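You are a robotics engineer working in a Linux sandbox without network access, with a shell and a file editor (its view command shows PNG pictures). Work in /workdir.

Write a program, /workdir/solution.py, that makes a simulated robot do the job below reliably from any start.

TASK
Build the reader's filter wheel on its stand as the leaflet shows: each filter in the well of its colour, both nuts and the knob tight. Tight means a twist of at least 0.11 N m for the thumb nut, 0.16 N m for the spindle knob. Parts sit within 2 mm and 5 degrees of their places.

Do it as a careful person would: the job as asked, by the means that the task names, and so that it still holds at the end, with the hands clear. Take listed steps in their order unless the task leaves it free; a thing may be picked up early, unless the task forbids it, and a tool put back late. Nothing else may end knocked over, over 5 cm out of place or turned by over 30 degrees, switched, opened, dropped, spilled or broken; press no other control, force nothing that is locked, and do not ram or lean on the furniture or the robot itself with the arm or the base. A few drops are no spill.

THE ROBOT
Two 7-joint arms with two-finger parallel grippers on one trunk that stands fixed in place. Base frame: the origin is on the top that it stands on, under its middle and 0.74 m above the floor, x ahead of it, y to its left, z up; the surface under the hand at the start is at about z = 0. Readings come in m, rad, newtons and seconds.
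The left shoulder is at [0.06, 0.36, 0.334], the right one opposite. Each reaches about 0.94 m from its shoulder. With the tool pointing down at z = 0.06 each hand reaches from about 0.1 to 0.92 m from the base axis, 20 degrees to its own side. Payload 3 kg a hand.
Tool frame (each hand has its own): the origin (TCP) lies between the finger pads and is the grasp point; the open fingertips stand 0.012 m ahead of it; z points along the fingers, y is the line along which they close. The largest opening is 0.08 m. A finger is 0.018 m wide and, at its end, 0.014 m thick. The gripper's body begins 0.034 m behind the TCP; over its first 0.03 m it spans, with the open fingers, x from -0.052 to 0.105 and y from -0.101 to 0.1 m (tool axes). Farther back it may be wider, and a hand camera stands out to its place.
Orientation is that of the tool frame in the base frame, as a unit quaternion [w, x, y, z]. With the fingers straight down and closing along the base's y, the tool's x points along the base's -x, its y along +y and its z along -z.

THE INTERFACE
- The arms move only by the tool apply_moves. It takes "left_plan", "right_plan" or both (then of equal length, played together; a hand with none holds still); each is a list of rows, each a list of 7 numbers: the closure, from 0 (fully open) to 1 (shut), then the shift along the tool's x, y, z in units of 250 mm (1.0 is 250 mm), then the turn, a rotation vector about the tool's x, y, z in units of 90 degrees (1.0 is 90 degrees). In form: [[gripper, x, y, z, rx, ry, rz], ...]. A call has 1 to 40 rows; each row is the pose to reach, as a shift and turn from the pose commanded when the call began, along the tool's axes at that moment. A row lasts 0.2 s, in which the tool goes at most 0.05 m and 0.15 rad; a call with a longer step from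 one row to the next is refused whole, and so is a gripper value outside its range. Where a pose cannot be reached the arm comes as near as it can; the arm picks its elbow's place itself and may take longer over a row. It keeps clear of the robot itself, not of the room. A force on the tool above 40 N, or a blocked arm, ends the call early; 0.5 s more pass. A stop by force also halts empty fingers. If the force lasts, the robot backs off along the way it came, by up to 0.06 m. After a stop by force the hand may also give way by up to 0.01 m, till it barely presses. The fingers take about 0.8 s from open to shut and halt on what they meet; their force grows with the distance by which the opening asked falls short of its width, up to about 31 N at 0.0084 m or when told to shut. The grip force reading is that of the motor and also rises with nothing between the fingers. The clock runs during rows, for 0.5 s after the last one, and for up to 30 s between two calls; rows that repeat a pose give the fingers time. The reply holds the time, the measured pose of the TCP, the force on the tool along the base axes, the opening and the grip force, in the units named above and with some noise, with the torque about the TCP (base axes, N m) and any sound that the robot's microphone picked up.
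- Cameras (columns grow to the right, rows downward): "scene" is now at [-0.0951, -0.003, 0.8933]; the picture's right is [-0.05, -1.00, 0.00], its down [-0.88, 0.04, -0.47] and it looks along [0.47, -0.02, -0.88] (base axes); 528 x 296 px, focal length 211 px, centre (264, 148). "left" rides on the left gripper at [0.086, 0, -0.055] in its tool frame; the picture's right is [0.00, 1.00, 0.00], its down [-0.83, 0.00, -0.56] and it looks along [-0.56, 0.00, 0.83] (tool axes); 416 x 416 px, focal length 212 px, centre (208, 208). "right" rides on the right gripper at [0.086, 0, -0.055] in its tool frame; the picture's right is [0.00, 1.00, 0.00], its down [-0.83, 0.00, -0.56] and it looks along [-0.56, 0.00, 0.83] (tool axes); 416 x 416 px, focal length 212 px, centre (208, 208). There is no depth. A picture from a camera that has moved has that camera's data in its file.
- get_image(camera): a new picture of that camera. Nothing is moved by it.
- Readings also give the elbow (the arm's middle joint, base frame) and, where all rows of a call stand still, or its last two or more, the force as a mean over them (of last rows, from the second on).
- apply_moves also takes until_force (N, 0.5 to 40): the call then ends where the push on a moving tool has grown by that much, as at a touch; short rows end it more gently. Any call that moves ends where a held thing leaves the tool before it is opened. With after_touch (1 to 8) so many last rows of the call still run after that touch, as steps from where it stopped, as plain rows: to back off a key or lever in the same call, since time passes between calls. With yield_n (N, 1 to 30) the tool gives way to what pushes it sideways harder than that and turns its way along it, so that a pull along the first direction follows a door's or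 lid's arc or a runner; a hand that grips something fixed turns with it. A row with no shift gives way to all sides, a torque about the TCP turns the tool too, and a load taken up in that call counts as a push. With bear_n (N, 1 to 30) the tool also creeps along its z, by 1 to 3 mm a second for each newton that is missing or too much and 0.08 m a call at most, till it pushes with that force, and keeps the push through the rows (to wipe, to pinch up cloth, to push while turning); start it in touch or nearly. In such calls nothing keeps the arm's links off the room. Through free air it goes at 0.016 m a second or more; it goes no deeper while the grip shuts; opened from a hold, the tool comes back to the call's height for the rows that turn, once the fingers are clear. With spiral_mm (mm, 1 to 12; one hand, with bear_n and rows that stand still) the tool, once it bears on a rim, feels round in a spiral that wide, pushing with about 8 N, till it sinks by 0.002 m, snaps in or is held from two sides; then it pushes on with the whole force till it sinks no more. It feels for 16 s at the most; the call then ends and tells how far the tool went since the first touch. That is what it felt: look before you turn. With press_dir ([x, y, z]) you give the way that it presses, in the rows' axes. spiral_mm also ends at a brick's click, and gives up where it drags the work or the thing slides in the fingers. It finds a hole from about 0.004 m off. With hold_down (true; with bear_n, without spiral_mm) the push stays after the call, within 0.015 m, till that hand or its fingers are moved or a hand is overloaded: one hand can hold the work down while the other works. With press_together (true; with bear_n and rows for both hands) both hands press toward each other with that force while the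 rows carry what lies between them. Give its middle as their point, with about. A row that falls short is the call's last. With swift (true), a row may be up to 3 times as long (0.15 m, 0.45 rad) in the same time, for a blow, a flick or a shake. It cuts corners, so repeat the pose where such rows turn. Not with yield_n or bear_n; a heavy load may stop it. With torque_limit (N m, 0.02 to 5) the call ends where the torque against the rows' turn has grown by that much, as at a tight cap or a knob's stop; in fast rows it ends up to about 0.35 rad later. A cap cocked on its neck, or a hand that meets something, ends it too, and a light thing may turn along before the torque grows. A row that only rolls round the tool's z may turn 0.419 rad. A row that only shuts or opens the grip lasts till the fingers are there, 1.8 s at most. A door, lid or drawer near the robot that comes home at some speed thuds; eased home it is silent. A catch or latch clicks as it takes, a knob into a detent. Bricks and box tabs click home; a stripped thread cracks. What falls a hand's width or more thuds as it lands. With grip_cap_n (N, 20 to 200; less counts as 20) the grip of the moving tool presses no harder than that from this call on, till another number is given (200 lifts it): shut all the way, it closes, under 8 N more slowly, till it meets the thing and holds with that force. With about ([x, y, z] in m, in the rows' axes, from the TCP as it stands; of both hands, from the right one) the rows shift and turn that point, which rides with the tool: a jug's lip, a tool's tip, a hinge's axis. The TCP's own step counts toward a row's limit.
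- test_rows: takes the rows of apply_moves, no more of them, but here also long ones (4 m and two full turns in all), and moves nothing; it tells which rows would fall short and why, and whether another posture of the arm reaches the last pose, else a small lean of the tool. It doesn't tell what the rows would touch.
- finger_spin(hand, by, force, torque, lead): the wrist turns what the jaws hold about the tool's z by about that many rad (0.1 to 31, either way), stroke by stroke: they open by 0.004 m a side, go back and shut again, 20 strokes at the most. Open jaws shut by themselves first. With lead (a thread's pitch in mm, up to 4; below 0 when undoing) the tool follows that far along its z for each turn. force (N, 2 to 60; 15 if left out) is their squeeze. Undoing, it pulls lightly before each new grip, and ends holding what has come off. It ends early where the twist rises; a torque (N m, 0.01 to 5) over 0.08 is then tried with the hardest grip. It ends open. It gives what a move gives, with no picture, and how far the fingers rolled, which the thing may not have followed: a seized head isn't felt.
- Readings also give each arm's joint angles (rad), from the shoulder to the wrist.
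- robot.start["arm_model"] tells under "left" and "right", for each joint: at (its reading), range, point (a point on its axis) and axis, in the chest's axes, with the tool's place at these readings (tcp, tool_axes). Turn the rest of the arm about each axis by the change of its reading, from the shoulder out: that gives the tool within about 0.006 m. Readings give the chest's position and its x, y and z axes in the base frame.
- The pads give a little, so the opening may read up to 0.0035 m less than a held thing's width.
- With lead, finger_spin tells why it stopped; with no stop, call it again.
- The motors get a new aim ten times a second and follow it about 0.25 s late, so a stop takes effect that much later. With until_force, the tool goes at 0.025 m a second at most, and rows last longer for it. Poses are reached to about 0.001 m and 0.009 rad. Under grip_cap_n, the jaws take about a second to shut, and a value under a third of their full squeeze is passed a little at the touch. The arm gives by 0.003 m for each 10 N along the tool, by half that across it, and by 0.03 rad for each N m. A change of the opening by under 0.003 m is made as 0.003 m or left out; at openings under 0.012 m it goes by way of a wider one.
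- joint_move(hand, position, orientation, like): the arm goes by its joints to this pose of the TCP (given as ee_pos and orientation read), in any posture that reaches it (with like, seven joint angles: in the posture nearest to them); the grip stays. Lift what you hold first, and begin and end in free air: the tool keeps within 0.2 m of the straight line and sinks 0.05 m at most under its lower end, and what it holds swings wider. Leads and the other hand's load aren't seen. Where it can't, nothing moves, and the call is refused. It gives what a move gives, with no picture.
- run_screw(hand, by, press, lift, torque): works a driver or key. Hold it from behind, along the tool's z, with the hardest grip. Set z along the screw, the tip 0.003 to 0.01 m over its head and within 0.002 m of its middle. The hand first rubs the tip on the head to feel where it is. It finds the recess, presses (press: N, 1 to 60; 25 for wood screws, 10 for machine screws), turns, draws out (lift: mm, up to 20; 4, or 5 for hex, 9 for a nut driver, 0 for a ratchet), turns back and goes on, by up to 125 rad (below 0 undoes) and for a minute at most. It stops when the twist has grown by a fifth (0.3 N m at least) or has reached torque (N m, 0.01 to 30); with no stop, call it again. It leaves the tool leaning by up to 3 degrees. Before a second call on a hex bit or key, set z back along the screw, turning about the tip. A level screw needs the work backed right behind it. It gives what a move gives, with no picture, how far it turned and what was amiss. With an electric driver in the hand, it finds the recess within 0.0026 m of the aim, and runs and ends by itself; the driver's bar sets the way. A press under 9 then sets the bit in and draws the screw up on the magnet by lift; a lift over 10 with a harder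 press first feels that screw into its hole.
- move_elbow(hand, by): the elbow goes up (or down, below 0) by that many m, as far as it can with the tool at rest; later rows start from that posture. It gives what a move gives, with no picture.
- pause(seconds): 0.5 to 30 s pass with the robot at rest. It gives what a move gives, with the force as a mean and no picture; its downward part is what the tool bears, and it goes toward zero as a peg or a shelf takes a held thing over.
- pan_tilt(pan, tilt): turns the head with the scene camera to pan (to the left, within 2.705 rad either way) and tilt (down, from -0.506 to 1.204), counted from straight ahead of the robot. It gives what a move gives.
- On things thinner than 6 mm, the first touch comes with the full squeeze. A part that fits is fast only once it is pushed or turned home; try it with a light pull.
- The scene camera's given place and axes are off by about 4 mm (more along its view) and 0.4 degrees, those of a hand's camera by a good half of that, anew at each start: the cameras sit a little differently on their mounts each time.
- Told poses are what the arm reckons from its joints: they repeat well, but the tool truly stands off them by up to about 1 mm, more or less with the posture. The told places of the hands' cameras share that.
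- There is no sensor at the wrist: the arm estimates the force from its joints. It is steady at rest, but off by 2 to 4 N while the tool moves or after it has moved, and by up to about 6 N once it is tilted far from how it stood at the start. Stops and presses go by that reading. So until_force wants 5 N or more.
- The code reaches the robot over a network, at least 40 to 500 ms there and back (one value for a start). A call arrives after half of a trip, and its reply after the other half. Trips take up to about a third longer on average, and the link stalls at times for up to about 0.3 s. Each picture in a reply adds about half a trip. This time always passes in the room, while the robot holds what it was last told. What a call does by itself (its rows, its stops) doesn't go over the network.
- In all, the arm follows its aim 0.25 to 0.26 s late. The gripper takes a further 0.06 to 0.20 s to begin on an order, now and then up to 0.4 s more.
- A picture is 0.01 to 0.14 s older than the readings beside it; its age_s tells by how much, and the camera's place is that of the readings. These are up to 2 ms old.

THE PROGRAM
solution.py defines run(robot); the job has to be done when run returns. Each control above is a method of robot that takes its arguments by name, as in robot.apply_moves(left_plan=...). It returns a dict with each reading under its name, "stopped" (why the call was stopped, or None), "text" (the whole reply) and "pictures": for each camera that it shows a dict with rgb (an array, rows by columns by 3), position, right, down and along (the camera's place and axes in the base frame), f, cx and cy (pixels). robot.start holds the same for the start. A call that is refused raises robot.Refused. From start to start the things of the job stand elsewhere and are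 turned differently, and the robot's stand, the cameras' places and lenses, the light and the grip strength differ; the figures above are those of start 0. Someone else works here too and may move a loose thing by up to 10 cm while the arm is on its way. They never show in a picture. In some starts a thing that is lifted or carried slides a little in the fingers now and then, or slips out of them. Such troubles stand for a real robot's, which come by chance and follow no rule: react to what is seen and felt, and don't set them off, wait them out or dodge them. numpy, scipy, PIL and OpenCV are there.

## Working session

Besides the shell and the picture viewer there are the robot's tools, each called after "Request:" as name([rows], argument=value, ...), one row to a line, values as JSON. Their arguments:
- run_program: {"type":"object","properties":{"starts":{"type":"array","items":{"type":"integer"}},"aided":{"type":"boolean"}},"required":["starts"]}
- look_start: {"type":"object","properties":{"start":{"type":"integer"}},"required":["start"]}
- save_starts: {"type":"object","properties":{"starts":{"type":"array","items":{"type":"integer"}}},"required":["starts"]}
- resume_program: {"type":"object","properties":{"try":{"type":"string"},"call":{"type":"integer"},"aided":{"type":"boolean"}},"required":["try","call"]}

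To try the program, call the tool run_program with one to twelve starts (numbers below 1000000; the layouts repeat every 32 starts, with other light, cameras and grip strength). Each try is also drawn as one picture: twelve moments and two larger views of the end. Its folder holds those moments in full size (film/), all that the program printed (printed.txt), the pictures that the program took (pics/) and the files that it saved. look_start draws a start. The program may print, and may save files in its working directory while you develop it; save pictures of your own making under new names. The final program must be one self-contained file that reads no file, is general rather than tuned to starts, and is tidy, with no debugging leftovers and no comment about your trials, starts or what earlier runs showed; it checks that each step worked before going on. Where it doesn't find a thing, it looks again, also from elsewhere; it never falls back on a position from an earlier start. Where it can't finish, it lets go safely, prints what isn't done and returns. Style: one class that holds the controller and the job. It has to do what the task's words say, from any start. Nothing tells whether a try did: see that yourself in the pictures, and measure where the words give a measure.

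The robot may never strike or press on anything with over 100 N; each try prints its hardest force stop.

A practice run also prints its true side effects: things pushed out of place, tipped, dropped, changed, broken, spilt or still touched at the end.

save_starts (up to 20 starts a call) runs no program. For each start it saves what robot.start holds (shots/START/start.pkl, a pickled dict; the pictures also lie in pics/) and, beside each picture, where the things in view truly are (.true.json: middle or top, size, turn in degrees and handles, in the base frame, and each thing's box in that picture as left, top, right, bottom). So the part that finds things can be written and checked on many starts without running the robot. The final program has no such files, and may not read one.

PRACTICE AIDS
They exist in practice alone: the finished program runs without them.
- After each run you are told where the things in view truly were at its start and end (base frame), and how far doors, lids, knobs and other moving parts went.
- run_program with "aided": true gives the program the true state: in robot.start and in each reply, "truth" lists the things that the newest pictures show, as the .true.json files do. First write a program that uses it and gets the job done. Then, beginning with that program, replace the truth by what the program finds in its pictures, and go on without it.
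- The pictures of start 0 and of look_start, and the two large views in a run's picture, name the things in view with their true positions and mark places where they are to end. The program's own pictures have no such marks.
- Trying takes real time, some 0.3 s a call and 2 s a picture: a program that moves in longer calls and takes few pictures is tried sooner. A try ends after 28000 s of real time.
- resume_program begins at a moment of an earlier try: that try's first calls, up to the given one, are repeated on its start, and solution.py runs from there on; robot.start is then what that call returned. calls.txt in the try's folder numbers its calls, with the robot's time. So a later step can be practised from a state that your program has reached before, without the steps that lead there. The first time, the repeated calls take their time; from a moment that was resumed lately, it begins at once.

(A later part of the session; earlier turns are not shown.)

```bash
cd /workdir; cat src/a_head.py src/b_arm.py
```

```text
"""Build the plate reader's filter wheel on its stand, in the order of the leaflet.

Lengths are in mm and angles in rad; poses are 4 x 4 matrices in the base frame.
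Things are found by matching the edges of their known shapes in the pictures.
"""
from collections import Counter, namedtuple
from types import SimpleNamespace

import cv2
import numpy as np
from scipy.ndimage import gaussian_filter1d
from scipy.sparse.csgraph import dijkstra
from scipy.spatial.transform import Rotation

inv, norm = np.linalg.inv, np.linalg.norm


class Setback(Exception):
    """The step at hand has to be begun again."""


class Failure(Exception):
    """The job cannot go on."""


# -------------------------------------------------------------------- geometry

def turn(axis, angle):
    """Rotation matrices about the x (0), y (1) or z (2) axis."""
    angle = np.asarray(angle, float)
    i, j = (axis + 1) % 3, (axis + 2) % 3
    out = np.zeros(angle.shape + (3, 3))
    out[..., axis, axis] = 1
    out[..., i, i] = out[..., j, j] = np.cos(angle)
    out[..., j, i], out[..., i, j] = np.sin(angle), -np.sin(angle)
    return out


def frame(x=0.0, y=0.0, z=0.0, yaw=0.0, axes=None):
    pose = np.eye(4)
    pose[:3, :3] = turn(2, yaw) if axes is None else axes
    pose[:3, 3] = x, y, z
    return pose


def pointing_down(x, y, z, yaw=0.0, lean=0.0):
    """A tool pose with the fingers down, leaning about the line along which they close."""
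    return frame(x, y, z, axes=turn(2, yaw) @ turn(1, np.pi + lean))


def slanting(side, offset, z, lean):
    """A leaning tool pose that comes from a side (an angle), and stands off the origin to that side."""
    return pointing_down(*polar(offset, side), z, side + np.pi * (lean < 0), lean)


def drawn_back(tool, height):
    """The tool's pose after it has gone back along its fingers to this height."""
    return tool @ frame(z=(height - tool[2, 3]) / tool[2, 2])


def carry(pose, points):
    return np.asarray(points) @ pose[:3, :3].T + pose[:3, 3]


def yaw_of(pose):
    return np.arctan2(-pose[0, 1], pose[1, 1])


def wrap(angle, period=2 * np.pi):
    return (angle + period / 2) % period - period / 2


def polar(radius, angle):
    return radius * np.cos(angle), radius * np.sin(angle)


def circle(radius, z, count):
    return np.stack([*polar(radius, np.arange(count) * 2 * np.pi / count), np.full(count, z)], 1)


def doubled(directions):
    """Unit vectors with their angles doubled, so that opposite ones become the same."""
    u, v = directions.T
    return np.stack([u * u - v * v, 2 * u * v], 1)


def gap(a, b):
    """Distance between two poses as seen from above."""
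    return norm(a[:2, 3] - b[:2, 3])


def difference(a, b):
    """The shift and the rotation vector that lead from pose a to pose b, in a's axes."""
    change = inv(a) @ b
    return np.r_[change[:3, 3], Rotation.from_matrix(change[:3, :3]).as_rotvec()]


def square(half_x, half_y, z):
    corners = [(half_x, half_y, z), (-half_x, half_y, z), (-half_x, -half_y, z), (half_x, -half_y, z)]
    return [(*corners[k - 1], *corners[k]) for k in range(4)]


def block(pose, half_x, half_y, bottom, top, r=0):
    """An obstacle: a box in the pose's axes, grown sideways by r."""
    return inv(pose @ frame(z=(bottom + top) / 2)), np.array([half_x, half_y, (top - bottom) / 2]), r


def posts(solids):
    return [block(frame(x, y), 0, 0, bottom, top, r) for x, y, r, bottom, top in solids]


def clearance(balls, blocks):
    """The least distance from the blocks for each set of balls (x, y, z, r)."""
    least = np.full(balls.shape[:-2], np.inf)
    for inverse, half, r in blocks:
        out = np.maximum(abs(carry(inverse, balls[..., :3])) - half, 0)
        side = np.maximum(np.hypot(out[..., 0], out[..., 1]) - r, 0)
        least = np.minimum(least, (np.hypot(side, out[..., 2]) - balls[..., 3]).min(-1))
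    return least


def placed_balls(poses, balls):
    centres = balls[:, :3] @ poses[:, :3, :3].transpose(0, 2, 1) + poses[:, None, :3, 3]
    return np.dstack([centres, np.tile(balls[:, 3], (len(poses), 1))])


# -------------------------------------------------------------------- the robot

SIDES = {"left": 1, "right": -1}
OTHER = {"left": "right", "right": "left"}
SHOULDERS = {hand: np.array([60, 360 * side, 334.2]) for hand, side in SIDES.items()}
SIGNS = {"left": np.array([-1, 1, -1, 1, -1, 1, -1]), "right": np.ones(7)}
# The ranges of the joints; the forearm is kept from turning over.
LOWEST = np.array([-2.862, -1.728, -2.862, 0.105, -1.9, -0.576, -3.648])
HIGHEST = np.array([2.862, 1.728, 2.862, 3.037, 1.9, 3.124, 2.077])
UPPER_ARM, FOREARM, WRIST = np.array([(82.5, 0, 316), (-82.5, 0, 384), (-88, 0, 207)])
PARKED = {hand: pointing_down(440, 370 * side, 370) for hand, side in SIDES.items()}
# The foot, bracket and pole of the head's mast, and the bases of the arms.
TRUNK = [block(frame(-5), 0, 0, 0, 62, 51), block(frame(-15), 82, 25, 83, 107, 3), block(frame(-50), 40, 0, 0, 1000, 22)]
for side in SIDES.values():
    TRUNK += posts([(60, 360 * side, r, 0, top) for r, top in ((73, 40), (65, 90), (59, 400))])
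    TRUNK += [block(frame(-15, 360 * side), 70, y, 0, top, 8) for y, top in ((89, 15), (69, 90), (45, 140))]
# The robot keeps these balls (x, y, z, r in the tool's frame) out of these posts round the bases of its arms.
GUARD_BALLS = np.array([(0, -81, -51, 31), (0, 81, -51, 31), (91, 0, -72, 27), (-13, 0, -57, 50), (0, 0, -17, 39)])
GUARDS = posts([(60, 360 * side, r, 0, top) for side in SIDES.values() for r, top in ((97, 143), (70, 400))])

# What the hand's camera sees of each finger: outlines of (distance outward from the pad, z).
FINGER_SEEN = (((-1, 13), (15, 13), (-1, -9), (17, -9)), ((3, -8), (17, -4), (17, -30), (40, -30)))
MOUNT_LEEWAY = (2.5, 2.5, 3.5, 0.005, 0.005, 0.005)

# A way to reach a tool pose. Its cost grows as the arm gets twisted and comes near to its limits or to things.
Way = namedtuple("Way", "cost hand tool joints")
EASY, AWKWARD = 4, 7
YAWS = np.arange(24) * np.pi / 12
# The hand's leans over the bench; from the first to the last it turns by nearly a right angle.
LEANS = (-0.55, -0.4, -0.2, 0.2, 0.35, 0.5, 0.65, 0.8, 0.95)


def hand_balls(opening):
    """Balls (x, y, z, r) in the tool's frame that cover the fingers, the palm, the camera and the flange."""
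    fingers = [(x, side * (opening / 2 + y), z, 4) for x in (-5, 5) for side in (1, -1)
               for y, z in ((4, 8), (10, 8), (10, -4), (16, -13), (22, -22), (22, -31))]
    palm = [(x, y, -40, 6) for x in (-15, 15) for y in np.linspace(-97, 97, 23)]
    palm += [(0, y, z, r) for y in np.linspace(-80, 80, 9) for z, r in ((-55, 21), (-85, 27))]
    camera = [(x, side * 7, z, r) for side in (1, -1)
              for x, z, r in ((90, -66, 16), (55, -82, 6), (-40, -56, 13), (-40, -72, 13))]
    flange = [(0, 0, -140, 47), (0, 0, -200, 50), (20, -72, -132, 26), (-20, -72, -132, 26)]
    return np.array(fingers + palm + camera + flange)


def forward(hand, joints):
    """For each row of joint angles the tool's pose, and balls that cover the arm's links (the shoulder's two first)."""
    q = (np.atleast_2d(joints) * SIGNS[hand]).T
    upper = turn(2, q[0]) @ turn(1, q[1]) @ turn(2, q[2])
    fore = upper @ turn(1, q[3])
    twisted = fore @ turn(2, q[4])
    last = twisted @ turn(1, q[5])
    elbow = SHOULDERS[hand] + upper @ UPPER_ARM
    wrist = elbow + fore @ FOREARM
    tools = np.tile(np.eye(4), (q.shape[1], 1, 1))
    tools[:, :3, :3], tools[:, :3, 3] = last @ turn(2, q[6]), wrist + last @ WRIST
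    balls = [(SHOULDERS[hand] + turn(2, q[0]) @ (0, y, 0), 62) for y in (70, -70)]
    balls += [(elbow + upper @ (-82.5, 0, -80), 60), (wrist, 55)]
    balls += [(elbow + upper @ (0, y, 0), 60) for y in (50, -50)]
    balls += [(wrist - fore @ (0, 0, z), 58) for z in (110, 200, 290)]
    balls += [(wrist + twisted @ (0, y, z), 48) for y in (72, -72) for z in (0, -80)]
    return tools, np.stack([np.c_[centre, np.full(len(centre), r)] for centre, r in balls], 1)


def inverse(hand, tool):
    """Joint angles for the tool's pose, a row for each way that the wrist may stand; NaN where there are none."""
    swings, branches = np.tile(np.arange(-31, 32) * 0.1, 2), np.repeat([1, -1], 63)
    outward = tool[:3, 3] - SHOULDERS[hand]
    q7 = np.arctan2(outward[1], outward[0]) - yaw_of(tool) + swings
    last = tool[:3, :3] @ turn(2, -q7)
    reach = np.einsum("nji,nj->ni", last, outward - last @ WRIST)
    a, b = norm(UPPER_ARM), norm(FOREARM)
    with np.errstate(invalid="ignore"):
        q4 = (np.arccos(((reach ** 2).sum(1) - a * a - b * b) / (2 * a * b))
              + np.arcsin(UPPER_ARM[0] / a) - np.arcsin(FOREARM[0] / b))
        span = turn(1, -q4) @ UPPER_ARM + FOREARM
        q6 = np.arctan2(-reach[:, 0], reach[:, 2]) + branches * np.arccos(span[:, 2] / norm(reach[:, ::2], axis=1))
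        bent = np.einsum("nij,nj->ni", turn(1, q6), reach)
        q5 = np.arctan2(0, span[:, 0]) - np.arctan2(bent[:, 1], bent[:, 0])
        upper = last @ turn(1, -q6) @ turn(2, -q5) @ turn(1, -q4)
        sign = np.where(upper[:, 2, 0] < 0, 1, -1)
        joints = np.stack([np.arctan2(sign * upper[:, 1, 2], sign * upper[:, 0, 2]), sign * np.arccos(upper[:, 2, 2]),
                           np.arctan2(sign * upper[:, 2, 1], -sign * upper[:, 2, 0]), q4, q5, q6, q7], 1)
        middle = (LOWEST + HIGHEST) / 2
        return middle + wrap(joints * SIGNS[hand] - middle)


def twist(joints):
    """How far a posture is from the plain one, with the elbow up and the whole arm in one plane."""
    q2, q3, q5 = joints[..., 1], joints[..., 2], joints[..., 4]
    return 3 * abs(np.sin(q2) * np.sin(q3)) + 0.3 * abs(q3) + abs(q5)


def slack(joints):
    """How far the nearest joint is from the end of its range."""
    return np.nan_to_num(np.minimum(joints - LOWEST, HIGHEST - joints).min(-1))


# -------------------------------------------------------------------- the work

# A shape has upright cylinders (x, y, r, bottom, top), level circles (x, y, r, z) and lines (from, to).
# Screens are cylinders that only hide it. Its lie is its pose in the level frame of its place.
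Shape = namedtuple("Shape", "solids rings lines screens lie", defaults=([], [], [], [], np.eye(4)))

# The wheel's x axis runs through its index hole, and the stand's through its red pin.
HUES = {"red": 1, "orange": 22, "yellow": 53, "green": 131, "teal": 182, "blue": 225, "violet": 263}
WELLS = {colour: frame(yaw=np.radians(22.5 + 45 * k)) @ frame(52) for k, colour in enumerate([*HUES, "white"])}
STUDS = ((0, 63), (0, -63))
SPINDLE = [(0, 0, 5, 28, 74.5), (0, 0, 3, 74.5, 87)]
STUD_HOLES = Shape(rings=[(*at, 2.9, 2) for at in STUDS])
SHAPES = {
    "stand": Shape([(0, 0, 38, 8, 28), (31, 0, 2.4, 28, 39.5)] + SPINDLE,
                   [(x, y, 4, 9.5) for x in (-76, 76) for y in (-76, 76)], square(85, 85, 7.5)),
    "tray": Shape(lines=square(50, 95, 6)),
    "leaflet": Shape(lines=[(0, -210, 2, 0, 210, 2), (0, -210, 2, 88, -210, 178), (0, 210, 2, 88, 210, 178)]),
    "wheel": Shape([(0, 0, 72, 0, 8), (0, 0, 18, 8, 33)] + [(*at, 2.5, 8, 31) for at in STUDS],
                   [(*at[:2, 3], 16.7, 8) for at in WELLS.values()] + [(0, 0, 5.15, 34), (31, 0, 2.85, 8)]),
    "plate": Shape([(0, 0, 72, 0, 3), (0, 0, 23.7, 3, 15.2)],
                   [(*at[:2, 3], 9.2, 2) for at in WELLS.values()] + STUD_HOLES.rings + [(0, 0, 18.6, 15.2)]),
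    "filter": Shape([(0, 0, 12.4, 1, 14)], [(0, 0, 9.6, 14.2)]),
    "nut": Shape([(0, 0, 10, 3.8, 14.3)], [(0, 0, 2.9, 14.3)]),
    "pulley": Shape([(0, 0, 21.2, 0, 14)], [(0, 0, 5.6, 14)]),
    "knob": Shape([(0, 0, 15.6, 5.2, 16.5)], [(0, 0, 13, 19)]),
}
# What shows besides once a small part has fallen over.
UNDERSIDES = {
    "filter": Shape(rings=[(0, 0, 9.6, 0.8)]),
    "nut": Shape([(0, 0, 6.6, 0, 3.8)], [(0, 0, 3.4, 0)]),
    "pulley": Shape(rings=[(0, 0, 5.6, 0)]),
    "knob": Shape([(0, 0, 9, 0, 5.2)], [(0, 0, 3.3, 0)]),
}
# How a part may lie, in quarter turns from upright. On its side, its top points along x.
UPRIGHT, SIDEWAYS, INVERTED = 0, 1, 2

# radius and top: its size. grip and width: the TCP's height over its underside, and its width there.
# entry: the height of its underside where it first meets the assembly. ways: in how many turns it fits.
# pitch and torque: its thread, and the least twist (N m) at which it counts as tight.
Part = namedtuple("Part", "radius top grip width entry ways pitch torque", defaults=(24, 0, 0))
PARTS = {
    "wheel": Part(72, 34, 30, 36, 88, 1),
    "plate": Part(72, 15, 17.5, 48, 63, 2),
    "filter": Part(12.5, 14, 19.5, 25, 40),
    "nut": Part(10, 14, 16.5, 20, 61, pitch=0.8, torque=0.11),
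    "pulley": Part(21.3, 14, 14.5, 43, 88),
    "knob": Part(16, 19, 17, 32, 88, pitch=1.0, torque=0.16),
}
DISCS, SMALL = ("wheel", "plate"), ("filter", "nut", "pulley", "knob")
THREAD_TURNS = 6

# The steps of the leaflet; a seat is the part's pose in the frame of the stand.
Step = namedtuple("Step", "name kind seat colour", defaults=(None,))
STEPS = [
    Step("wheel", "wheel", frame(z=28)),
    *[Step(f"{colour} filter", "filter", frame(z=31) @ WELLS[colour], colour)
      for colour in ("teal", "blue", "violet", "white", "red", "orange", "yellow", "green")],
    Step("retaining plate", "plate", frame(z=45)),
    *[Step(f"thumb nut {k + 1}", "nut", frame(*at, 48)) for k, at in enumerate(STUDS)],
    Step("drive pulley", "pulley", frame(z=62)),
    Step("spindle knob", "knob", frame(z=76.5)),
]

TRAVEL_HEIGHT = 130
ATTEMPTS = 16
# Tool poses (x, y, z, yaw) from which a hand's camera sees the stand, relative to it.
STAND_VIEWS = ((0, 0, 160, -0.8), (40, -50, 140, 0.2), (-30, 0, 200, 1.2), (40, 50, 140, 2.4), (0, 0, 160, 3.6))
# Tool poses (x, y, yaw) from which the bench is seen at first, and those used where a part is missing.
FIRST_VIEWS = {"right": [(260, -30, np.pi), (420, -400, np.pi), (400, -380, 0), (380, -20, 0)],
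               "left": [(420, 360, -np.pi), (420, 360, 0)]}
MORE_VIEWS = [(x, y, yaw) for x in (220, 420) for y in (-450, -200, 0, 200, 450) for yaw in (-1.6, 1.6)]


def moved(items, pose):
    """Cylinders or circles, set down at a level pose."""
    return [(*carry(pose, (x, y, 0))[:2], r, *np.add(heights, pose[2, 3])) for x, y, r, *heights in items]


def shape_of(kind, tip):
    """A part's shape as it lies."""
    shape, part = SHAPES[kind], PARTS[kind]
    if tip == UPRIGHT:
        return shape
    middle = frame(z=part.radius if tip == SIDEWAYS else part.top / 2, axes=turn(1, tip * np.pi / 2))
    return Shape(shape.solids + UNDERSIDES[kind].solids, shape.rings + UNDERSIDES[kind].rings,
                 lie=middle @ frame(z=-part.top / 2))


def bulk(thing):
    """The obstacles that stand for a loose part."""
    if thing.tip == SIDEWAYS:
        r = PARTS[thing.kind].radius
        return [block(thing.pose, PARTS[thing.kind].top / 2, r, 0, 2 * r)]
    return posts(moved(SHAPES[thing.kind].solids, thing.pose))


def fallen_forms(kind):
    """The ways for a part to lie that its edges tell apart."""
    return [(kind, tip) for tip in (UPRIGHT, SIDEWAYS, INVERTED) if tip != INVERTED or PARTS[kind].pitch]


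def opening_at(place, width):
    """How wide the jaws open round a part: on the assembly there is little room."""
    return width + (14 if place[2, 3] < 20 else 4.5)


def tipping_grip(part, tip, side, lean):
    """A slanting grip whose fingertips keep off both the part's lowest face and the one ahead of them."""
    if tip == SIDEWAYS:
        return slanting(side, 15 - part.top / 2, max(part.radius, 16.5), lean)
    return slanting(side, max(15 - part.radius, 0), 16.5, lean)


def colour_of(tint):
    if abs(tint) < 0.11:
        return "white"
    return min(HUES, key=lambda name: abs(wrap(np.angle(tint) - np.radians(HUES[name]))))


def may_be(step, thing):
    """Whether a sighting has the kind and the colour of a step's part."""
    return thing.kind == step.kind and step.colour in (None, colour_of(thing.tint))


class Builder:
    """The controller and the job."""

    def __init__(self, robot):
        self.robot = robot
        self.state = dict(robot.start)
        self.opening = {hand: 80 for hand in SIDES}
        self.hand = "right"     # the hand at work; the other one is parked
        self.held = None        # the part in it, with its pose in the tool's frame
        self.mounts = {camera: np.eye(4) for camera in ("scene", *SIDES)}
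        self.balance = {}       # each hand camera's colour gains
        self.stands = {}        # the stand's pose as each hand sees it
        self.wheel_play = 0.0   # how far the wheel is turned against the stand
        self.room = [block(frame(700), 300, 700, 0, 280)]   # until the leaflet is found, all that it may fill
        self.floors = []        # low, flat things on which a part may lie
        self.loose = []         # the parts seen lying about
        self.fallen = set()     # the kinds and colours of the parts that may have fallen over
        self.doubts = []        # the places where such a part was looked for, each with the doubt that it is there
        self.searches = Counter()
        self.done = []
        self.attempt = 0        # the more often a step has been begun, the more the choice of ways varies
        self.dice = np.random.default_rng(0)

    # ---------------------------------------------------------------- moves

    def call(self, control, **arguments):
        reply = getattr(self.robot, control)(**arguments)
        self.state.update(reply)
        return reply

    def pose(self, hand):
        w, *xyz = self.state[f"{hand}_orientation"]
        return frame(*np.multiply(self.state[f"{hand}_ee_pos"], 1000), axes=Rotation.from_quat([*xyz, w]).as_matrix())

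    def joints(self, hand):
        return np.array(self.state[f"{hand}_joint angles"])

    def width(self, hand):
        return 1000 * self.state[f"{hand}_grip_width"]

    def plan_of(self, changes, openings=None):
        """The rows for shifts and turns of the tool, as the robot takes them."""
        openings = np.full(len(changes), self.opening[self.hand]) if openings is None else np.array(openings)
        rows = np.c_[1 - openings / 80, changes[:, :3] / 250, changes[:, 3:] / (np.pi / 2)]
        return {f"{self.hand}_plan": rows.tolist()}

    def play(self, changes, openings=None, **options):
        """Run rows, and tell why they were stopped, if they were."""
        return self.call("apply_moves", **self.plan_of(changes, openings), **options)["stopped"]

    def move(self, goal):
        """Go in a straight line through free air, easing in at the end."""
        whole = difference(self.pose(self.hand), goal)
        count = int(max(norm(whole[:3]) / 30, norm(whole[3:]) / 0.09)) + 1
        stopped = self.play(np.outer(np.sin(np.arange(1, count + 1) / count * np.pi / 2), whole))
        self.check_hold()
        if stopped:
            raise Setback(stopped)

    def feel(self, goal, stride=2.5):
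        """Go slowly in a straight line, as far as the goal or the first touch."""
        whole = difference(self.pose(self.hand), goal)
        count = min(int(max(norm(whole[:3]) / stride, norm(whole[3:]) / 0.05)) + 1, 40)
        self.play(np.outer(np.arange(1, count + 1) / count, whole), until_force=15)
        self.check_hold()

    def rise(self, height=TRAVEL_HEIGHT):
        tool = self.pose(self.hand)
        if tool[2, 3] < height - 10:
            self.move(drawn_back(tool, height))

    def grip(self, opening):
        self.opening[self.hand] = opening
        self.play(np.zeros((2, 6)))

    def check_hold(self):
        if self.held and self.width(self.hand) < self.held.width - 5:
            self.fallen.add((self.held.kind, self.held.step.colour))
            self.held = None
            self.opening[self.hand] = 40
            raise Setback("it slipped out of the fingers")

    # ---------------------------------------------------------------- planning

    def fitted(self, pose):
        """The shape of all that sits on the stand so far, set down at a pose."""
        return Shape(*[[item for step in self.done for item in moved(SHAPES[step.kind][k], pose @ step.seat)]
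                       for k in (0, 1)])

    def fixtures(self):
        """The obstacles that stay where they are."""
        blocks = TRUNK + self.room + self.floors
        for stand in list(self.stands.values())[:1]:
            blocks += posts(moved(SHAPES["stand"].solids, stand) + self.fitted(stand).solids)
        return blocks

    def obstacles(self):
        return self.fixtures() + [post for thing in self.loose for post in bulk(thing)]

    @staticmethod
    def arm_blocks(hand, joints):
        tools, balls = forward(hand, joints)
        return posts([(x, y, r, z - r, z + r) for x, y, z, r in balls[0]]) + [block(tools[0], 0, 0, -250, 12, 108)]

    @staticmethod
    def nearest_posture(hand, tool, like=None):
        """The joint angles for a pose that are nearest to the given ones, or that leave the arm untwisted."""
        joints = inverse(hand, tool)
        cost = twist(joints) if like is None else norm(joints - like, axis=1)
        cost = np.where(slack(joints) > 0.12, cost, np.inf)
        return joints[cost.argmin()] if np.isfinite(cost.min()) else None

    def rank(self, hand, tools, opening, height=TRAVEL_HEIGHT, dearest=99):
        """The ways for a hand to reach one of some tool poses from above, each with its posture at the height."""
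        if not tools:
            return []
        lines = np.array([[drawn_back(tool, z) for z in np.linspace(tool[2, 3], height, 5)] for tool in tools])
        balls = placed_balls(lines.reshape(-1, 4, 4), hand_balls(opening)).reshape(len(tools), -1, 4)
        parked = self.arm_blocks(OTHER[hand], self.nearest_posture(OTHER[hand], PARKED[OTHER[hand]]))
        guard = clearance(placed_balls(lines.reshape(-1, 4, 4), GUARD_BALLS).reshape(len(tools), -1, 4), GUARDS)
        room = np.minimum(clearance(balls, self.obstacles() + parked), guard + 4)
        room *= (balls[..., 2] - balls[..., 3]).min(1) > 1
        ways = []
        for line, free in zip(lines[room > 0.7], room[room > 0.7]):
            joints = np.stack([inverse(hand, line[0]), inverse(hand, line[-1])], 1)
            margin = slack(joints).min(1)
            fine = margin > 0.12
            if not fine.any():
                continue
            joints = joints[fine]
            links = forward(hand, joints.reshape(-1, 7))[1][:, 2:].reshape(len(joints), -1, 4)
            elbow_room = np.minimum(clearance(links, TRUNK + self.room + parked), links[..., 2].min(1) - 80)
            lean = np.hypot(*line[0][:2, 2])
            cost = (twist(joints).max(1) + 20 * np.maximum(0.2 - margin[fine], 0)
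                    + 0.06 * np.maximum(50 - elbow_room, 0) + 100 * (elbow_room < 8)
                    + 0.15 * abs(joints[:, 1] - self.joints(hand)).max(1) + 0.5 * (hand != self.hand)
                    + 0.1 * max(20 - free, 0) + 15 / min(free, 20) + 3 * (lean > 0.05) + 5 * lean)
            ways += [Way(cost[k], hand, line[0], joints[k, 1]) for k in cost.argsort()[:9:4] if cost[k] < dearest]
        return ways

    def go_over(self, choices, opening, height=TRAVEL_HEIGHT, dearest=99):
        """Bring a hand over the best of the tool poses listed for each. Returns that pose, or None if none can be had."""
        ways = [way for hand, tools in choices.items() for way in self.rank(hand, tools, opening, height, dearest)]
        ways.sort(key=lambda way: way.cost + self.dice.uniform(0, self.attempt))
        for _, hand, tool, joints in ways[:3] + ways[3:63:6]:
            if hand != self.hand:
                self.park()
                self.hand = hand
            if self.travel(joints):
                way_down = np.outer(np.linspace(0.2, 1, 5), difference(self.pose(hand), tool @ frame(z=4)))
                if tool[2, 3] == height or "fall short" not in self.call("test_rows", **self.plan_of(way_down))["text"]:
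                    return tool
        return None

    def sweep(self, joints):
        """For some postures of the arm at work: the tool's places, and how far it and its load are from all else."""
        hand = self.hand
        tools, links = forward(hand, joints)
        balls = hand_balls(self.width(hand))
        if self.held:
            rim = np.vstack([circle(PARTS[self.held.kind].radius * k - 8, 8, 16) for k in (1, 0.6)])
            balls = np.vstack([balls, np.c_[carry(self.held.grasp, rim), np.full(len(rim), 8)]])
        balls = np.hstack([links[:, 2:], placed_balls(tools, balls)])
        free = clearance(balls, self.fixtures() + self.arm_blocks(OTHER[hand], self.joints(OTHER[hand])))
        return tools[:, :3, 3], np.minimum(free, (balls[..., 2] - balls[..., 3]).min(1) - 35)

    def is_clear(self, start, end):
        """Whether the robot may take the direct way from one posture to the other, and touches nothing on it."""
        places, free = self.sweep(np.linspace(start, end, 8 + int(10 * abs(end - start).max())))
        stray = norm(places[:, None] - np.linspace(places[0], places[-1], 20), axis=2).min(1)
        ends = min(free[0], free[-1])
        return (free.min() > min(20, ends - 0.2 * abs(ends) - 1) and stray.max() < 180
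                and places[:, 2].min() > min(places[0, 2], places[-1, 2]) - 35)

    def route(self, goal):
        """The postures through which the arm gets to the goal; empty if no way is found."""
        hand, start = self.hand, self.joints(self.hand)
        if self.is_clear(start, goal):
            return [goal]
        stops = []
        for joints in (start, goal):
            tool = forward(hand, joints)[0][0]
            for shift in ((0, 0, 110), (90, 0, 0), (90, 0, 110), (0, 90 * SIDES[hand], 60), (-60, 0, 200)):
                stops.append(self.nearest_posture(hand, frame(*shift) @ tool, joints))
        stops = np.vstack([*(joints for joints in stops if joints is not None),
                           np.linspace(start, goal, 150) + self.dice.normal(0, 0.3, (150, 7))])
        places, free = self.sweep(stops)
        nodes = np.vstack([start, goal, stops[(slack(stops) > 0.12) & (free > 25) & (places[:, 2] < 450)][:45]])
        costs = abs(nodes[:, None] - nodes).max(2) + 1
        known = set()
        while True:
            onward = dijkstra(costs, indices=1, return_predecessors=True)[1]
            if onward[0] < 0 or len(known) > 200:
                return []
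            path = [0]
            while path[-1] != 1:
                path.append(onward[path[-1]])
            for a, b in zip(path, path[1:]):
                if (a, b) not in known:
                    known.add((a, b))
                    if not self.is_clear(nodes[a], nodes[b]):
                        costs[a, b] = costs[b, a] = np.inf
                        break
            else:
                return list(nodes[path[1:]])

    def travel(self, goal):
        """Go by the joints to a posture. Tells whether there was a way."""
        route = self.route(goal)
        for joints in route:
            tool = forward(self.hand, joints)[0][0]
            *xyz, w = Rotation.from_matrix(tool[:3, :3]).as_quat().tolist()
            try:
                reply = self.call("joint_move", hand=self.hand, position=(tool[:3, 3] / 1000).tolist(),
                                  orientation=[w, *xyz], like=joints.tolist())
            except self.robot.Refused:
                return False
            self.check_hold()
            if reply["stopped"]:
                raise Setback(reply["stopped"])
        return bool(route)

    def park(self):
        self.rise()
        goal = self.nearest_posture(self.hand, PARKED[self.hand])
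        if abs(goal - self.joints(self.hand)).max() > 0.1 and not any(self.travel(goal) for _ in range(5)):
            raise Setback(f"the {self.hand} arm finds no way to its resting place")
```

```bash
cd /workdir; cat src/c_vision.py src/d_find.py
```

```text
    # ---------------------------------------------------------------- pictures

    def look(self, camera):
        """Take a picture and work out its edge directions and the part that the hand leaves free."""
        raw = self.call("get_image", camera=camera)["pictures"][camera]
        rgb = np.asarray(raw["rgb"], np.float32)
        axes = np.stack([raw["right"], raw["down"], raw["along"]], 1)
        view = SimpleNamespace(camera=camera, rgb=rgb, f=raw["f"], centre=np.array([raw["cx"], raw["cy"]]) - 0.5,
                               told=frame(*np.array(raw["position"]) * 1000, axes=axes),
                               tone=cv2.GaussianBlur(np.sqrt(rgb + 8), (0, 0), 0.7))
        view.free = np.zeros(rgb.shape[:2], np.float32)
        view.free[3:-3, 3:-3] = 1
        if camera in SIDES:
            view.tool, view.joints = self.pose(camera), {hand: self.joints(hand) for hand in SIDES}
            view.free[372:] = 0
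            for side in (1, -1):
                for piece in FINGER_SEEN:
                    corners = [(x, side * (self.width(camera) / 2 + y), z) for x in (-11, 11) for y, z in piece]
                    hull = cv2.convexHull(self.project(view, carry(view.tool, corners)).round().astype(np.int32))
                    cv2.fillConvexPoly(view.free, hull, 0)
        view.field = self.edge_field(view.tone) * view.free[..., None]
        return view

    @staticmethod
    def edge_field(tone):
        """Per pixel the doubled direction of the colour gradient, of length 1 on a clear edge."""
        du, dv = cv2.Scharr(tone, -1, 1, 0), cv2.Scharr(tone, -1, 0, 1)
        uu, vv, uv = (du * du).sum(2), (dv * dv).sum(2), (du * dv).sum(2)
        energy = uu + vv
        return np.dstack([uu - vv, 2 * uv]) / (energy + 6 * np.median(energy[energy > 0]) + 2)[..., None]

    def camera(self, view):
        return view.told @ self.mounts[view.camera]

    def project(self, view, points):
        local = carry(inv(self.camera(view)), points)
        return view.centre + view.f * local[..., :2] / np.maximum(local[..., 2:], 1)

    @staticmethod
    def sample(image, pixels):
        grid = np.clip(pixels, -9, 9999).astype(np.float32).reshape(len(pixels), -1, 2)
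        return cv2.remap(image, grid, None, cv2.INTER_LINEAR).reshape(pixels.shape[:-1] + image.shape[2:])

    @staticmethod
    def outline(shape, eye):
        """The points of a shape's edges that are seen from the eye, and the edges' directions there."""
        points, along = [], []
        lines = list(shape.lines)
        rings = list(shape.rings)
        for x, y, r, bottom, top in shape.solids:
            rings += [(x, y, r, bottom), (x, y, r, top)]
            distance = np.hypot(eye[0] - x, eye[1] - y)
            if distance > 1.5 * r and top - bottom > 9:
                for side in (1, -1):
                    dx, dy = polar(r, np.arctan2(eye[1] - y, eye[0] - x) + side * np.arccos(r / distance))
                    lines.append((x + dx, y + dy, bottom, x + dx, y + dy, top))
        for x, y, r, z in rings:
            spokes = circle(1, 0, int(8 * np.sqrt(r)))
            points.append((x, y, z) + r * spokes)
            along.append(spokes[:, [1, 0, 2]] * (-1, 1, 0))
        for line in np.array(lines, float):
            step = line[3:] - line[:3]
            count = int(2 * np.sqrt(norm(step)) - 4)
            points.append(line[:3] + np.linspace(0, 1, count + 2)[1:-1, None] * step)
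            along.append(np.tile(step / norm(step), (count, 1)))
        points, along = np.vstack(points), np.vstack(along)
        sight = eye - points + 1e-6
        seen = np.ones(len(points), bool)
        for x, y, r, bottom, top in shape.solids + shape.screens:
            first, last = np.sort(np.maximum(([[bottom], [top]] - points[:, 2]) / sight[:, 2], 0), axis=0)
            offset = (x, y) - points[:, :2]
            nearest = np.clip((offset * sight[:, :2]).sum(1) / (sight[:, :2] ** 2).sum(1), first, last)
            beyond = np.where(sight[:, 2] > 0, points[:, 2] > top - 2, points[:, 2] < bottom + 2)
            seen &= beyond | (norm(offset - nearest[:, None] * sight[:, :2], axis=1) > r - 0.05)
        return points[seen], along[seen]

    def edges_at(self, view, shape, pose):
        """A placed shape's seen edge points and, in the picture, their places and normals."""
        pose = pose @ shape.lie
        points, along = self.outline(shape, carry(inv(pose), self.camera(view)[:3, 3]))
        pixels = self.project(view, carry(pose, points))
        along = self.project(view, carry(pose, points + 0.1 * along)) - pixels
        return carry(pose, points), pixels, along[:, ::-1] * (1, -1) / (norm(along, axis=1)[:, None] + 1e-9)

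    def match(self, view, shape, pose, shifts=((0, 0, 0),), blur=0.0):
        """How well the picture shows the shape (0 to 1) at each of these shifts from the pose."""
        points, _, normal = self.edges_at(view, shape, pose)
        pixels = self.project(view, points + np.asarray(shifts, float)[:, None])
        field = cv2.GaussianBlur(view.field, (0, 0), blur) if blur else view.field
        total = np.einsum("spk,pk->s", self.sample(field, pixels), doubled(normal))
        return total / np.maximum(self.sample(view.free, pixels).sum(1), 0.6 * len(points))

    def weakest_side(self, view, thing):
        """The match on the worst side of a sighting: low where it only lies along the edge of something else."""
        _, pixels, normal = self.edges_at(view, shape_of(thing.kind, thing.tip), thing.pose)
        scores = (self.sample(view.field, pixels[None])[0] * doubled(normal)).sum(1)
        bearings = np.angle((pixels - pixels.mean(0)) @ (1, 1j))
        return min(np.average(scores, weights=(np.cos(bearings - side) > 0.3) + 1e-6) for side in YAWS[::3])

    def search(self, views, shape, pose, reach, step, turns=(0,), blur=0.0):
        """The best match on a level grid round the pose, and its score."""
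        steps = np.arange(-(reach // step), reach // step + 1) * step
        shifts = np.array([(x, y, 0) for x in steps for y in steps])
        scores = np.array([np.mean([self.match(view, shape, pose @ frame(yaw=angle), shifts, blur)
                                    for view in views], 0) for angle in turns])
        k, s = np.unravel_index(scores.argmax(), scores.shape)
        return frame(*shifts[s]) @ pose @ frame(yaw=turns[k]), scores.max()

    def nearest_edges(self, view, pixels, normal, reach):
        """Distance along each normal to the best edge within reach (px), and whether there is one."""
        steps = np.arange(-reach - 1, reach + 1.01, 0.25)
        strips = pixels[:, None] + steps[:, None] * normal[:, None]
        tangent = normal[:, None, ::-1] * (1, -1)
        profile = sum(self.sample(view.tone, strips + k * tangent) for k in (-1, 0, 1)) / 3
        slope, steps = norm(profile[:, 4:] - profile[:, :-4], axis=2), steps[2:-2]
        before, peak, after = slope[:, :-2], slope[:, 1:-1], slope[:, 2:]
        worth = peak * (peak >= before) * (peak > after) * np.exp(-(steps[1:-1] / reach) ** 2)
        best = np.arange(len(pixels)), worth.argmax(1)
        bend = np.minimum(before - 2 * peak + after, -1e-6)[best]
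        distance = steps[1:-1][best[1]] + 0.125 * (before - after)[best] / bend
        place = pixels + distance[:, None] * normal
        return distance, (worth[best] > 0) & (norm(self.sample(view.field, place), axis=1) > 0.4)

    def fit(self, views, shape, pose, leeway, reach=3.0, calibrate=False):
        """Refine a pose on the pictures' edges, and with calibrate the camera's mount as well.

        leeway tells how far the pose may be off along and about the base's axes.
        """
        prior = 1 / np.square(np.r_[leeway, MOUNT_LEEWAY if calibrate else np.zeros(6)] + 1e-6)
        total = np.zeros(12)
        for span in np.geomspace(reach, 1.2, 8):
            lhs, rhs = np.diag(prior), -prior * total
            for view in views:
                points, pixels, normal = self.edges_at(view, shape, pose)
                distance, found = self.nearest_edges(view, pixels, normal, span)
                eye, axes = self.camera(view)[:3, 3], self.camera(view)[:3, :3]
                slant = ((pixels - view.centre) * normal).sum(1)
                pull = np.c_[view.f * normal, -slant] @ axes.T / ((points - eye) @ axes[:, 2])[:, None]
                rows = np.c_[pull, np.cross(points - pose[:3, 3], pull),
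                             -pull @ axes, -np.cross(points - eye, pull) @ axes]
                weight = found / (1 + (3 * distance / span) ** 2)
                lhs += rows.T @ (weight[:, None] * rows)
                rhs += rows.T @ (weight * distance)
            step = np.linalg.solve(lhs, rhs)
            total += step
            pose = frame(*pose[:3, 3] + step[:3], axes=Rotation.from_rotvec(step[3:6]).as_matrix() @ pose[:3, :3])
            if calibrate:
                self.mounts[views[0].camera] @= frame(*step[6:9], axes=Rotation.from_rotvec(step[9:]).as_matrix())
        return pose

    def colours_at(self, view, points):
        """The colours of those points that the picture shows."""
        pixels = self.project(view, points)[None]
        return self.sample(view.rgb, pixels)[self.sample(view.free, pixels) > 0.99] + 6

    def tint(self, view, points):
        """The hue and saturation at some points, as the angle and size of a complex number."""
        colours = self.colours_at(view, points)
        if len(colours) < len(points) / 3:
            return 0j
        colour = np.median(colours, 0) * self.balance[view.camera]
        return colour @ np.exp(2j * np.pi * np.arange(3) / 3) / colour.sum()

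    def circles(self, view, radii, z, step):
        """The places where the picture shows a level circle with one of these radii at this height."""
        eye = self.camera(view)[:3, 3]
        steps = np.arange(-1, 1, step / (1.6 * eye[2])) * 1.6 * eye[2]
        ground = np.stack(np.meshgrid(eye[0] + steps, eye[1] + steps, z, indexing="ij"), -1)[:, :, 0]
        pixels = self.project(view, ground)
        free = (self.sample(view.free, pixels) > 0.99).astype(np.float32)
        field = self.edge_field(self.sample(view.tone, pixels) * free[..., None]) * cv2.erode(free, None)[..., None]
        best = 0
        for r in radii:
            size = int(r / step) + 3
            v, u = np.mgrid[-size:size + 1, -size:size + 1]
            ring = np.exp(-(np.hypot(u, v) - r / step) ** 2)
            ring = ring / ring.sum() * np.exp(2j * np.arctan2(v, u))
            best = np.maximum(best, cv2.filter2D(field[..., 0], -1, ring.real) + cv2.filter2D(field[..., 1], -1, ring.imag))
        peaks = best == cv2.dilate(best, np.ones((int(2 * min(radii) / step) | 1,) * 2))
        return ground[peaks & (best > 0.22)][:, :2]

    # ---------------------------------------------------------------- finding things

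    def key_marks(self, view, kind, pose):
        """How well a disc's turn agrees with the colours of the wells, or with the holes for the studs."""
        if kind == "plate":
            return self.match(view, STUD_HOLES, pose)[0]
        return sum((self.tint(view, carry(pose @ WELLS[colour], circle(14.7, 8, 16)))
                    * np.exp(-1j * np.radians(hue))).real for colour, hue in HUES.items())

    def wall(self, view, pose, heights):
        """Rows of points on the side of a small part's wall that faces the camera, for a radius of 1."""
        eye = carry(inv(pose), self.camera(view)[:3, 3])
        x, y = polar(1, np.arctan2(eye[1], eye[0]) + np.radians(np.arange(-60, 61, 2)))
        return np.stack(np.broadcast_arrays(x, y, np.array(heights)[:, None]), -1)

    def body_tint(self, view, kind, pose):
        """The colour of a small part's wall or of its rim, whichever is stronger."""
        r, top = PARTS[kind].radius, PARTS[kind].top
        bands = self.wall(view, pose, [0.6 * top])[0] * (r, r, 1), circle(r - 1.5, top, 32)
        return max((self.tint(view, carry(pose, band)) for band in bands), key=abs)

    def label_side(self, view, pose):
        """Above 0 where the print on a filter's wall shows in the upper half, as it does on an upright one."""
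        rows = self.wall(view, pose, [4, 5, 6, 8, 9, 10]) * (12.5, 12.5, 1)
        halves = self.sample(view.tone, self.project(view, carry(pose, rows))).reshape(2, 3, -1, 3).mean((1, 3))
        strokes = gaussian_filter1d(halves, 0.5) - gaussian_filter1d(halves, 3)
        return np.diff(strokes[:, 3:-3].var(1))[0]

    def sight(self, views, forms, guess, reach=6, turn_known=False):
        """The part in one of these forms (kind, tip) that best fits some pictures near a pose."""
        def refined(shape, pose, turns):
            pose = self.fit(views, shape, pose, (3, 3, 3 * (len(views) > 1), 0, 0, 0.1 * turns), reach=2.0)
            return np.mean([self.match(view, shape, pose)[0] for view in views]), pose

        found = []
        for kind, tip in forms:
            shape, turns = shape_of(kind, tip), kind in DISCS or tip == SIDEWAYS
            grid = (2, YAWS if tip else np.radians(np.arange(-21, 22, 3)), 1.0) if turns else (1,)
            found.append((*refined(shape, self.search(views, shape, guess, reach, *grid)[0], turns), kind, tip, shape))
        score, pose, kind, tip, shape = max(found, key=lambda item: item[0])
        tint = 0j
        if kind in SMALL:
            tint = max((self.body_tint(view, kind, pose @ shape.lie) for view in views), key=abs)
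        elif not turn_known:
            turned = (pose @ frame(yaw=yaw) for yaw in YAWS[::3])
            score, pose = refined(shape, max(turned, key=lambda p: self.key_marks(views[0], kind, p)), True)
        distance = norm(pose[:3, 3] - self.camera(views[0])[:3, 3])
        return SimpleNamespace(kind=kind, tip=tip, pose=pose, tint=tint, score=score, trust=score - distance / 1000)

    def rivals(self, thing):
        """What the map has in a thing's place."""
        return [t for t in self.loose if gap(t.pose, thing.pose) < PARTS[thing.kind].radius + PARTS[t.kind].radius - 3]

    def forget(self, thing):
        """Take all that lies in a thing's place off the map, and return it."""
        there = self.rivals(thing)
        self.loose = [t for t in self.loose if not any(t is rival for rival in there)]
        return there

    def note(self, thing):
        """Put a sighting on the map, unless a better one lies in its place."""
        rivals = self.forget(thing) + [thing]
        best = max(rivals, key=lambda t: t.trust + 0.4 * (t.kind in DISCS))
        best.tint = max((t.tint for t in rivals if t.kind == best.kind), key=abs)
        self.loose.append(best)

    def floor_at(self, x, y):
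        """The height of what a part would lie on."""
        probe = np.array([(x, y, 3, 0)])
        return max([0] + [2 * floor[1][2] for floor in self.floors if clearance(probe, [floor]) == 0])

    def is_hidden(self, view, pose, screens):
        """Whether one of some obstacles stands between the camera and a part."""
        sight_line = np.linspace(pose[:3, 3] + (0, 0, 9), self.camera(view)[:3, 3], 40)
        return clearance(np.c_[sight_line, np.full(40, 4)], screens) <= 0

    def spots(self, view, radii, z, small):
        """The places where a picture shows something round that may be a loose part."""
        eye, other = self.camera(view)[:3, 3], OTHER[view.camera]
        screens = self.fixtures() + self.arm_blocks(other, view.joints[other])
        screens += [post for t in self.loose if small and t.kind in DISCS for post in bulk(t)]
        places = []
        for x, y in self.circles(view, radii, z, 1.25 if small else 3):
            floor = self.floor_at(x, y)
            places.append(frame(*(x, y) + (eye[:2] - (x, y)) * floor / (eye[2] - z), floor))
        return [place for place in places if place[0, 3] > -40 and not self.is_hidden(view, place, screens)]

    def scan(self, view):
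        """Put all the upright parts that a picture shows on the map."""
        for kinds, z in ((DISCS, 4), (SMALL, 14)):
            for place in self.spots(view, [PARTS[kind].radius for kind in kinds], z, kinds == SMALL):
                thing = self.sight([view], [(kind, UPRIGHT) for kind in kinds], place)
                if thing.score > 0.58:
                    self.note(thing)

    def hunt(self, view, step):
        """What in a picture may be a step's part after a fall, on the bench or on the assembly."""
        r = PARTS[step.kind].radius
        radii, deck = (0.6 * r, 0.8 * r, r), 36 if step.kind == "filter" else 48
        seats = [self.assembly() @ done.seat for done in self.done if done.kind == step.kind]
        on_deck = [frame(x, y, deck) for x, y in self.circles(view, radii, deck + r, 1.25) if self.done]
        on_deck = [p for p in on_deck if gap(p, self.assembly()) < 72 and all(gap(p, seat) > r for seat in seats)]
        colours = ("orange", "yellow") if step.kind == "nut" else (step.colour or "white",)
        things = [self.sight([view], fallen_forms(step.kind), p, 10) for p in self.spots(view, radii, r, True) + on_deck]
        return [thing for thing in things
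                if colour_of(thing.tint) in colours and thing.score > 0.38
                and ("white" not in colours or self.weakest_side(view, thing) > 0.25)
                and clearance(np.array([(*thing.pose[:2, 3], 9, 7)]), TRUNK) > 0
                and all(rival.trust < thing.trust for rival in self.rivals(thing))]

    def look_round(self, thing):
        """Pictures of a part from up to four sides, from as low down as the hands get."""
        views, low = [], 2 * PARTS[thing.kind].radius + 16
        for yaw in YAWS[::6]:
            for z, leans in ((low, (-0.3, 0)), (70, (-0.3, 0, 0.5)), (110, (-0.5, 0, 0.5, 0.9))):
                tools = [frame(*thing.pose[:3, 3]) @ pointing_down(0, 0, z, yaw + swing, lean)
                         for swing in (-0.5, 0, 0.5) for lean in leans]
                tool = self.go_over(dict.fromkeys(SIDES, tools), 60, max(TRAVEL_HEIGHT, tools[0][2, 3]))
                if tool is not None:
                    self.opening[self.hand] = 60
                    self.move(tool)
                    views.append(self.look(self.hand))
                    self.rise()
                    break
        return [view for view in views if not self.is_hidden(view, thing.pose, TRUNK)]

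    def inspect(self, step, thing):
        """Look closely at what may be a fallen part. Returns how that lies, or None if it isn't there."""
        views = self.look_round(thing)
        if not views:
            return thing
        forms = fallen_forms(step.kind) + [(kind, UPRIGHT) for kind in SMALL if kind != step.kind]
        seen = max((self.sight(views, forms, frame(z=z) @ thing.pose, 14) for z in (0, -4, 4)), key=lambda t: t.score)
        if not may_be(step, seen) or seen.score < (0.4 if colour_of(seen.tint) == "white" else 0.25):
            if seen.score > 0.58:
                self.note(seen)
            return None
        floor = self.floor_at(*seen.pose[:2, 3])
        if seen.pose[2, 3] < floor + 4:
            seen.pose[2, 3] = floor
        if step.kind == "filter" and seen.tip == UPRIGHT and sum(self.label_side(view, seen.pose) for view in views) < 0:
            seen.tip = INVERTED
        # Where both ends look alike, the top is taken to be where it was thought to be.
        if not PARTS[step.kind].pitch and seen.pose[:2, 0] @ thing.pose[:2, 0] < 0:
            seen.pose = seen.pose @ frame(yaw=np.pi)
        return seen

    def look_from(self, hands, x, y, z, yaw):
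        """A picture from a pose of either of the hands, or None if it can't be reached."""
        if self.go_over({hand: [pointing_down(x, y, z, yaw)] for hand in hands}, 80, z) is not None:
            return self.look(self.hand)
        return None

    def calibrate(self, hand, guess):
        """Look at the stand from all sides: that tells its place, and how the hand's camera is mounted."""
        views = []
        for x, y, z, yaw in STAND_VIEWS:
            yaw *= -SIDES[hand]
            views.append(self.look_from([hand], *guess[:3, 3] + turn(2, yaw) @ (x, y, z), yaw))
        views, shape = [view for view in views if view], SHAPES["stand"]
        if len(views) < 3:
            raise Setback(f"the {hand} hand does not get over the stand")
        each = [self.fit([view], shape, self.search([view], shape, guess, 24, 2, (-0.03, 0, 0.03), 1.5)[0],
                         (5, 5, 5, 0, 0, 0.05), reach=5) for view in views]
        rows = np.vstack([np.c_[-self.camera(view)[:3, :3], np.eye(3)[:, :2]] for view in views])
        answer = np.linalg.lstsq(rows, np.concatenate([pose[:3, 3] for pose in each]), rcond=None)[0]
        self.mounts[hand] @= frame(*answer[:3])
        yaw = np.median([difference(guess, pose)[5] for pose in each]) + yaw_of(guess)
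        stand = self.fit(views, shape, frame(*answer[3:], 0, yaw), (5, 5, 0.3, 0, 0, 0.05), calibrate=True)
        if np.mean([self.match(view, shape, stand) for view in views]) < 0.45:
            self.mounts[hand] = np.eye(4)
            raise Setback("the stand is not where it seemed to be")
        bench = np.vstack([self.colours_at(view, carry(stand, circle(135, 0, 100))) for view in views])
        self.balance[hand] = (0.85, 1, 1.12) / np.median(bench / bench.mean(1, keepdims=True), 0)
        self.stands[hand] = stand
        return views

    def furnish(self, stand, leaflet, tray, doubt):
        """Set up the obstacles: the leaflet's slope, the walls and the next bench, the stand's base and the tray."""
        slope = leaflet @ frame(axes=turn(1, np.arctan2(88, 178))) @ frame(85)
        self.room = [block(slope, 85, 210, -100, 297 + doubt, doubt), block(stand @ frame(-900), 500, 2000, 0, 2000, 10),
                     block(stand @ frame(0, -1100), 2000, 500, 0, 2000, 10), block(stand @ frame(0, 1120), 2000, 500, 0, 180)]
        self.floors = [block(stand, 85, 85, 0, 8), block(tray, 50, 95, 0, 7)]

    def survey(self, pan):
        """Find the stand and its surroundings with the head's camera, then look at the bench with each hand."""
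        self.call("pan_tilt", pan=pan, tilt=1.12)
        scene = [self.look("scene")]
        stand, score = self.search(scene, SHAPES["stand"], frame(300, 0, 0, np.pi), 200, 5, blur=0.5)
        if score < 0.25:
            raise Setback("the stand is not in sight")
        x, y = stand[:2, 3]
        leaflet = self.search(scene, SHAPES["leaflet"], frame(x + 190, y), 130, 5, np.arange(-10, 11) * 0.03, 0.5)[0]
        tray = self.search(scene, SHAPES["tray"], frame(x, y - 200), 150, 5, (-0.1, 0, 0.1), 0.5)[0]
        self.furnish(stand, leaflet, tray, 20)
        views = []
        for hand, places in FIRST_VIEWS.items():
            views += self.calibrate(hand, stand)
            views += filter(None, [self.look_from([hand], x, y, 220, yaw) for x, y, yaw in places])
        leaflet = self.search(views, SHAPES["leaflet"], leaflet, 16, 2, np.arange(-2, 3) * 0.01, 1.5)[0]
        tray = self.search(views, SHAPES["tray"], tray, 16, 2, (-0.03, 0, 0.03), 1)[0]
        self.furnish(self.stands["right"], leaflet, tray, 5)
        for view in views:
            self.scan(view)

    def find(self, step):
        """Take the likeliest part for a step off the map. Where there is none, look round, nearby at first."""
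        tool, key = self.pose(self.hand), (step.kind, step.colour)
        places = [(*tool[:2, 3], yaw_of(tool) + swing) for swing in (0, np.pi)]
        places += sorted(MORE_VIEWS + FIRST_VIEWS["left"] + FIRST_VIEWS["right"], key=lambda p: norm(p[:2] - tool[:2, 3]))
        fallen, suspects = step.kind in SMALL and key in self.fallen, []
        while True:
            likely = [t for t in self.loose + suspects
                      if may_be(step, t) and sum(doubt for pose, doubt in self.doubts if gap(t.pose, pose) < 10) < 1]
            if likely:
                thing = max(likely, key=lambda t: t.trust)
                self.forget(thing)
                if not fallen:
                    return thing
                seen = self.inspect(step, thing)
                self.doubts.append((thing.pose, 0.5 if seen else 1))
                if seen:
                    return seen
            elif places:
                x, y, yaw = places.pop(0)
                view = self.look_from(SIDES, x, y, 220, yaw)
                if view:
                    self.scan(view)
                    suspects += self.hunt(view, step) if fallen else []
            else:
                self.doubts = []
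                self.fallen.add(key)
                self.searches[key] += 1
                raise (Setback if self.searches[key] < 3 else Failure)(f"the {step.name} is nowhere to be seen")
```

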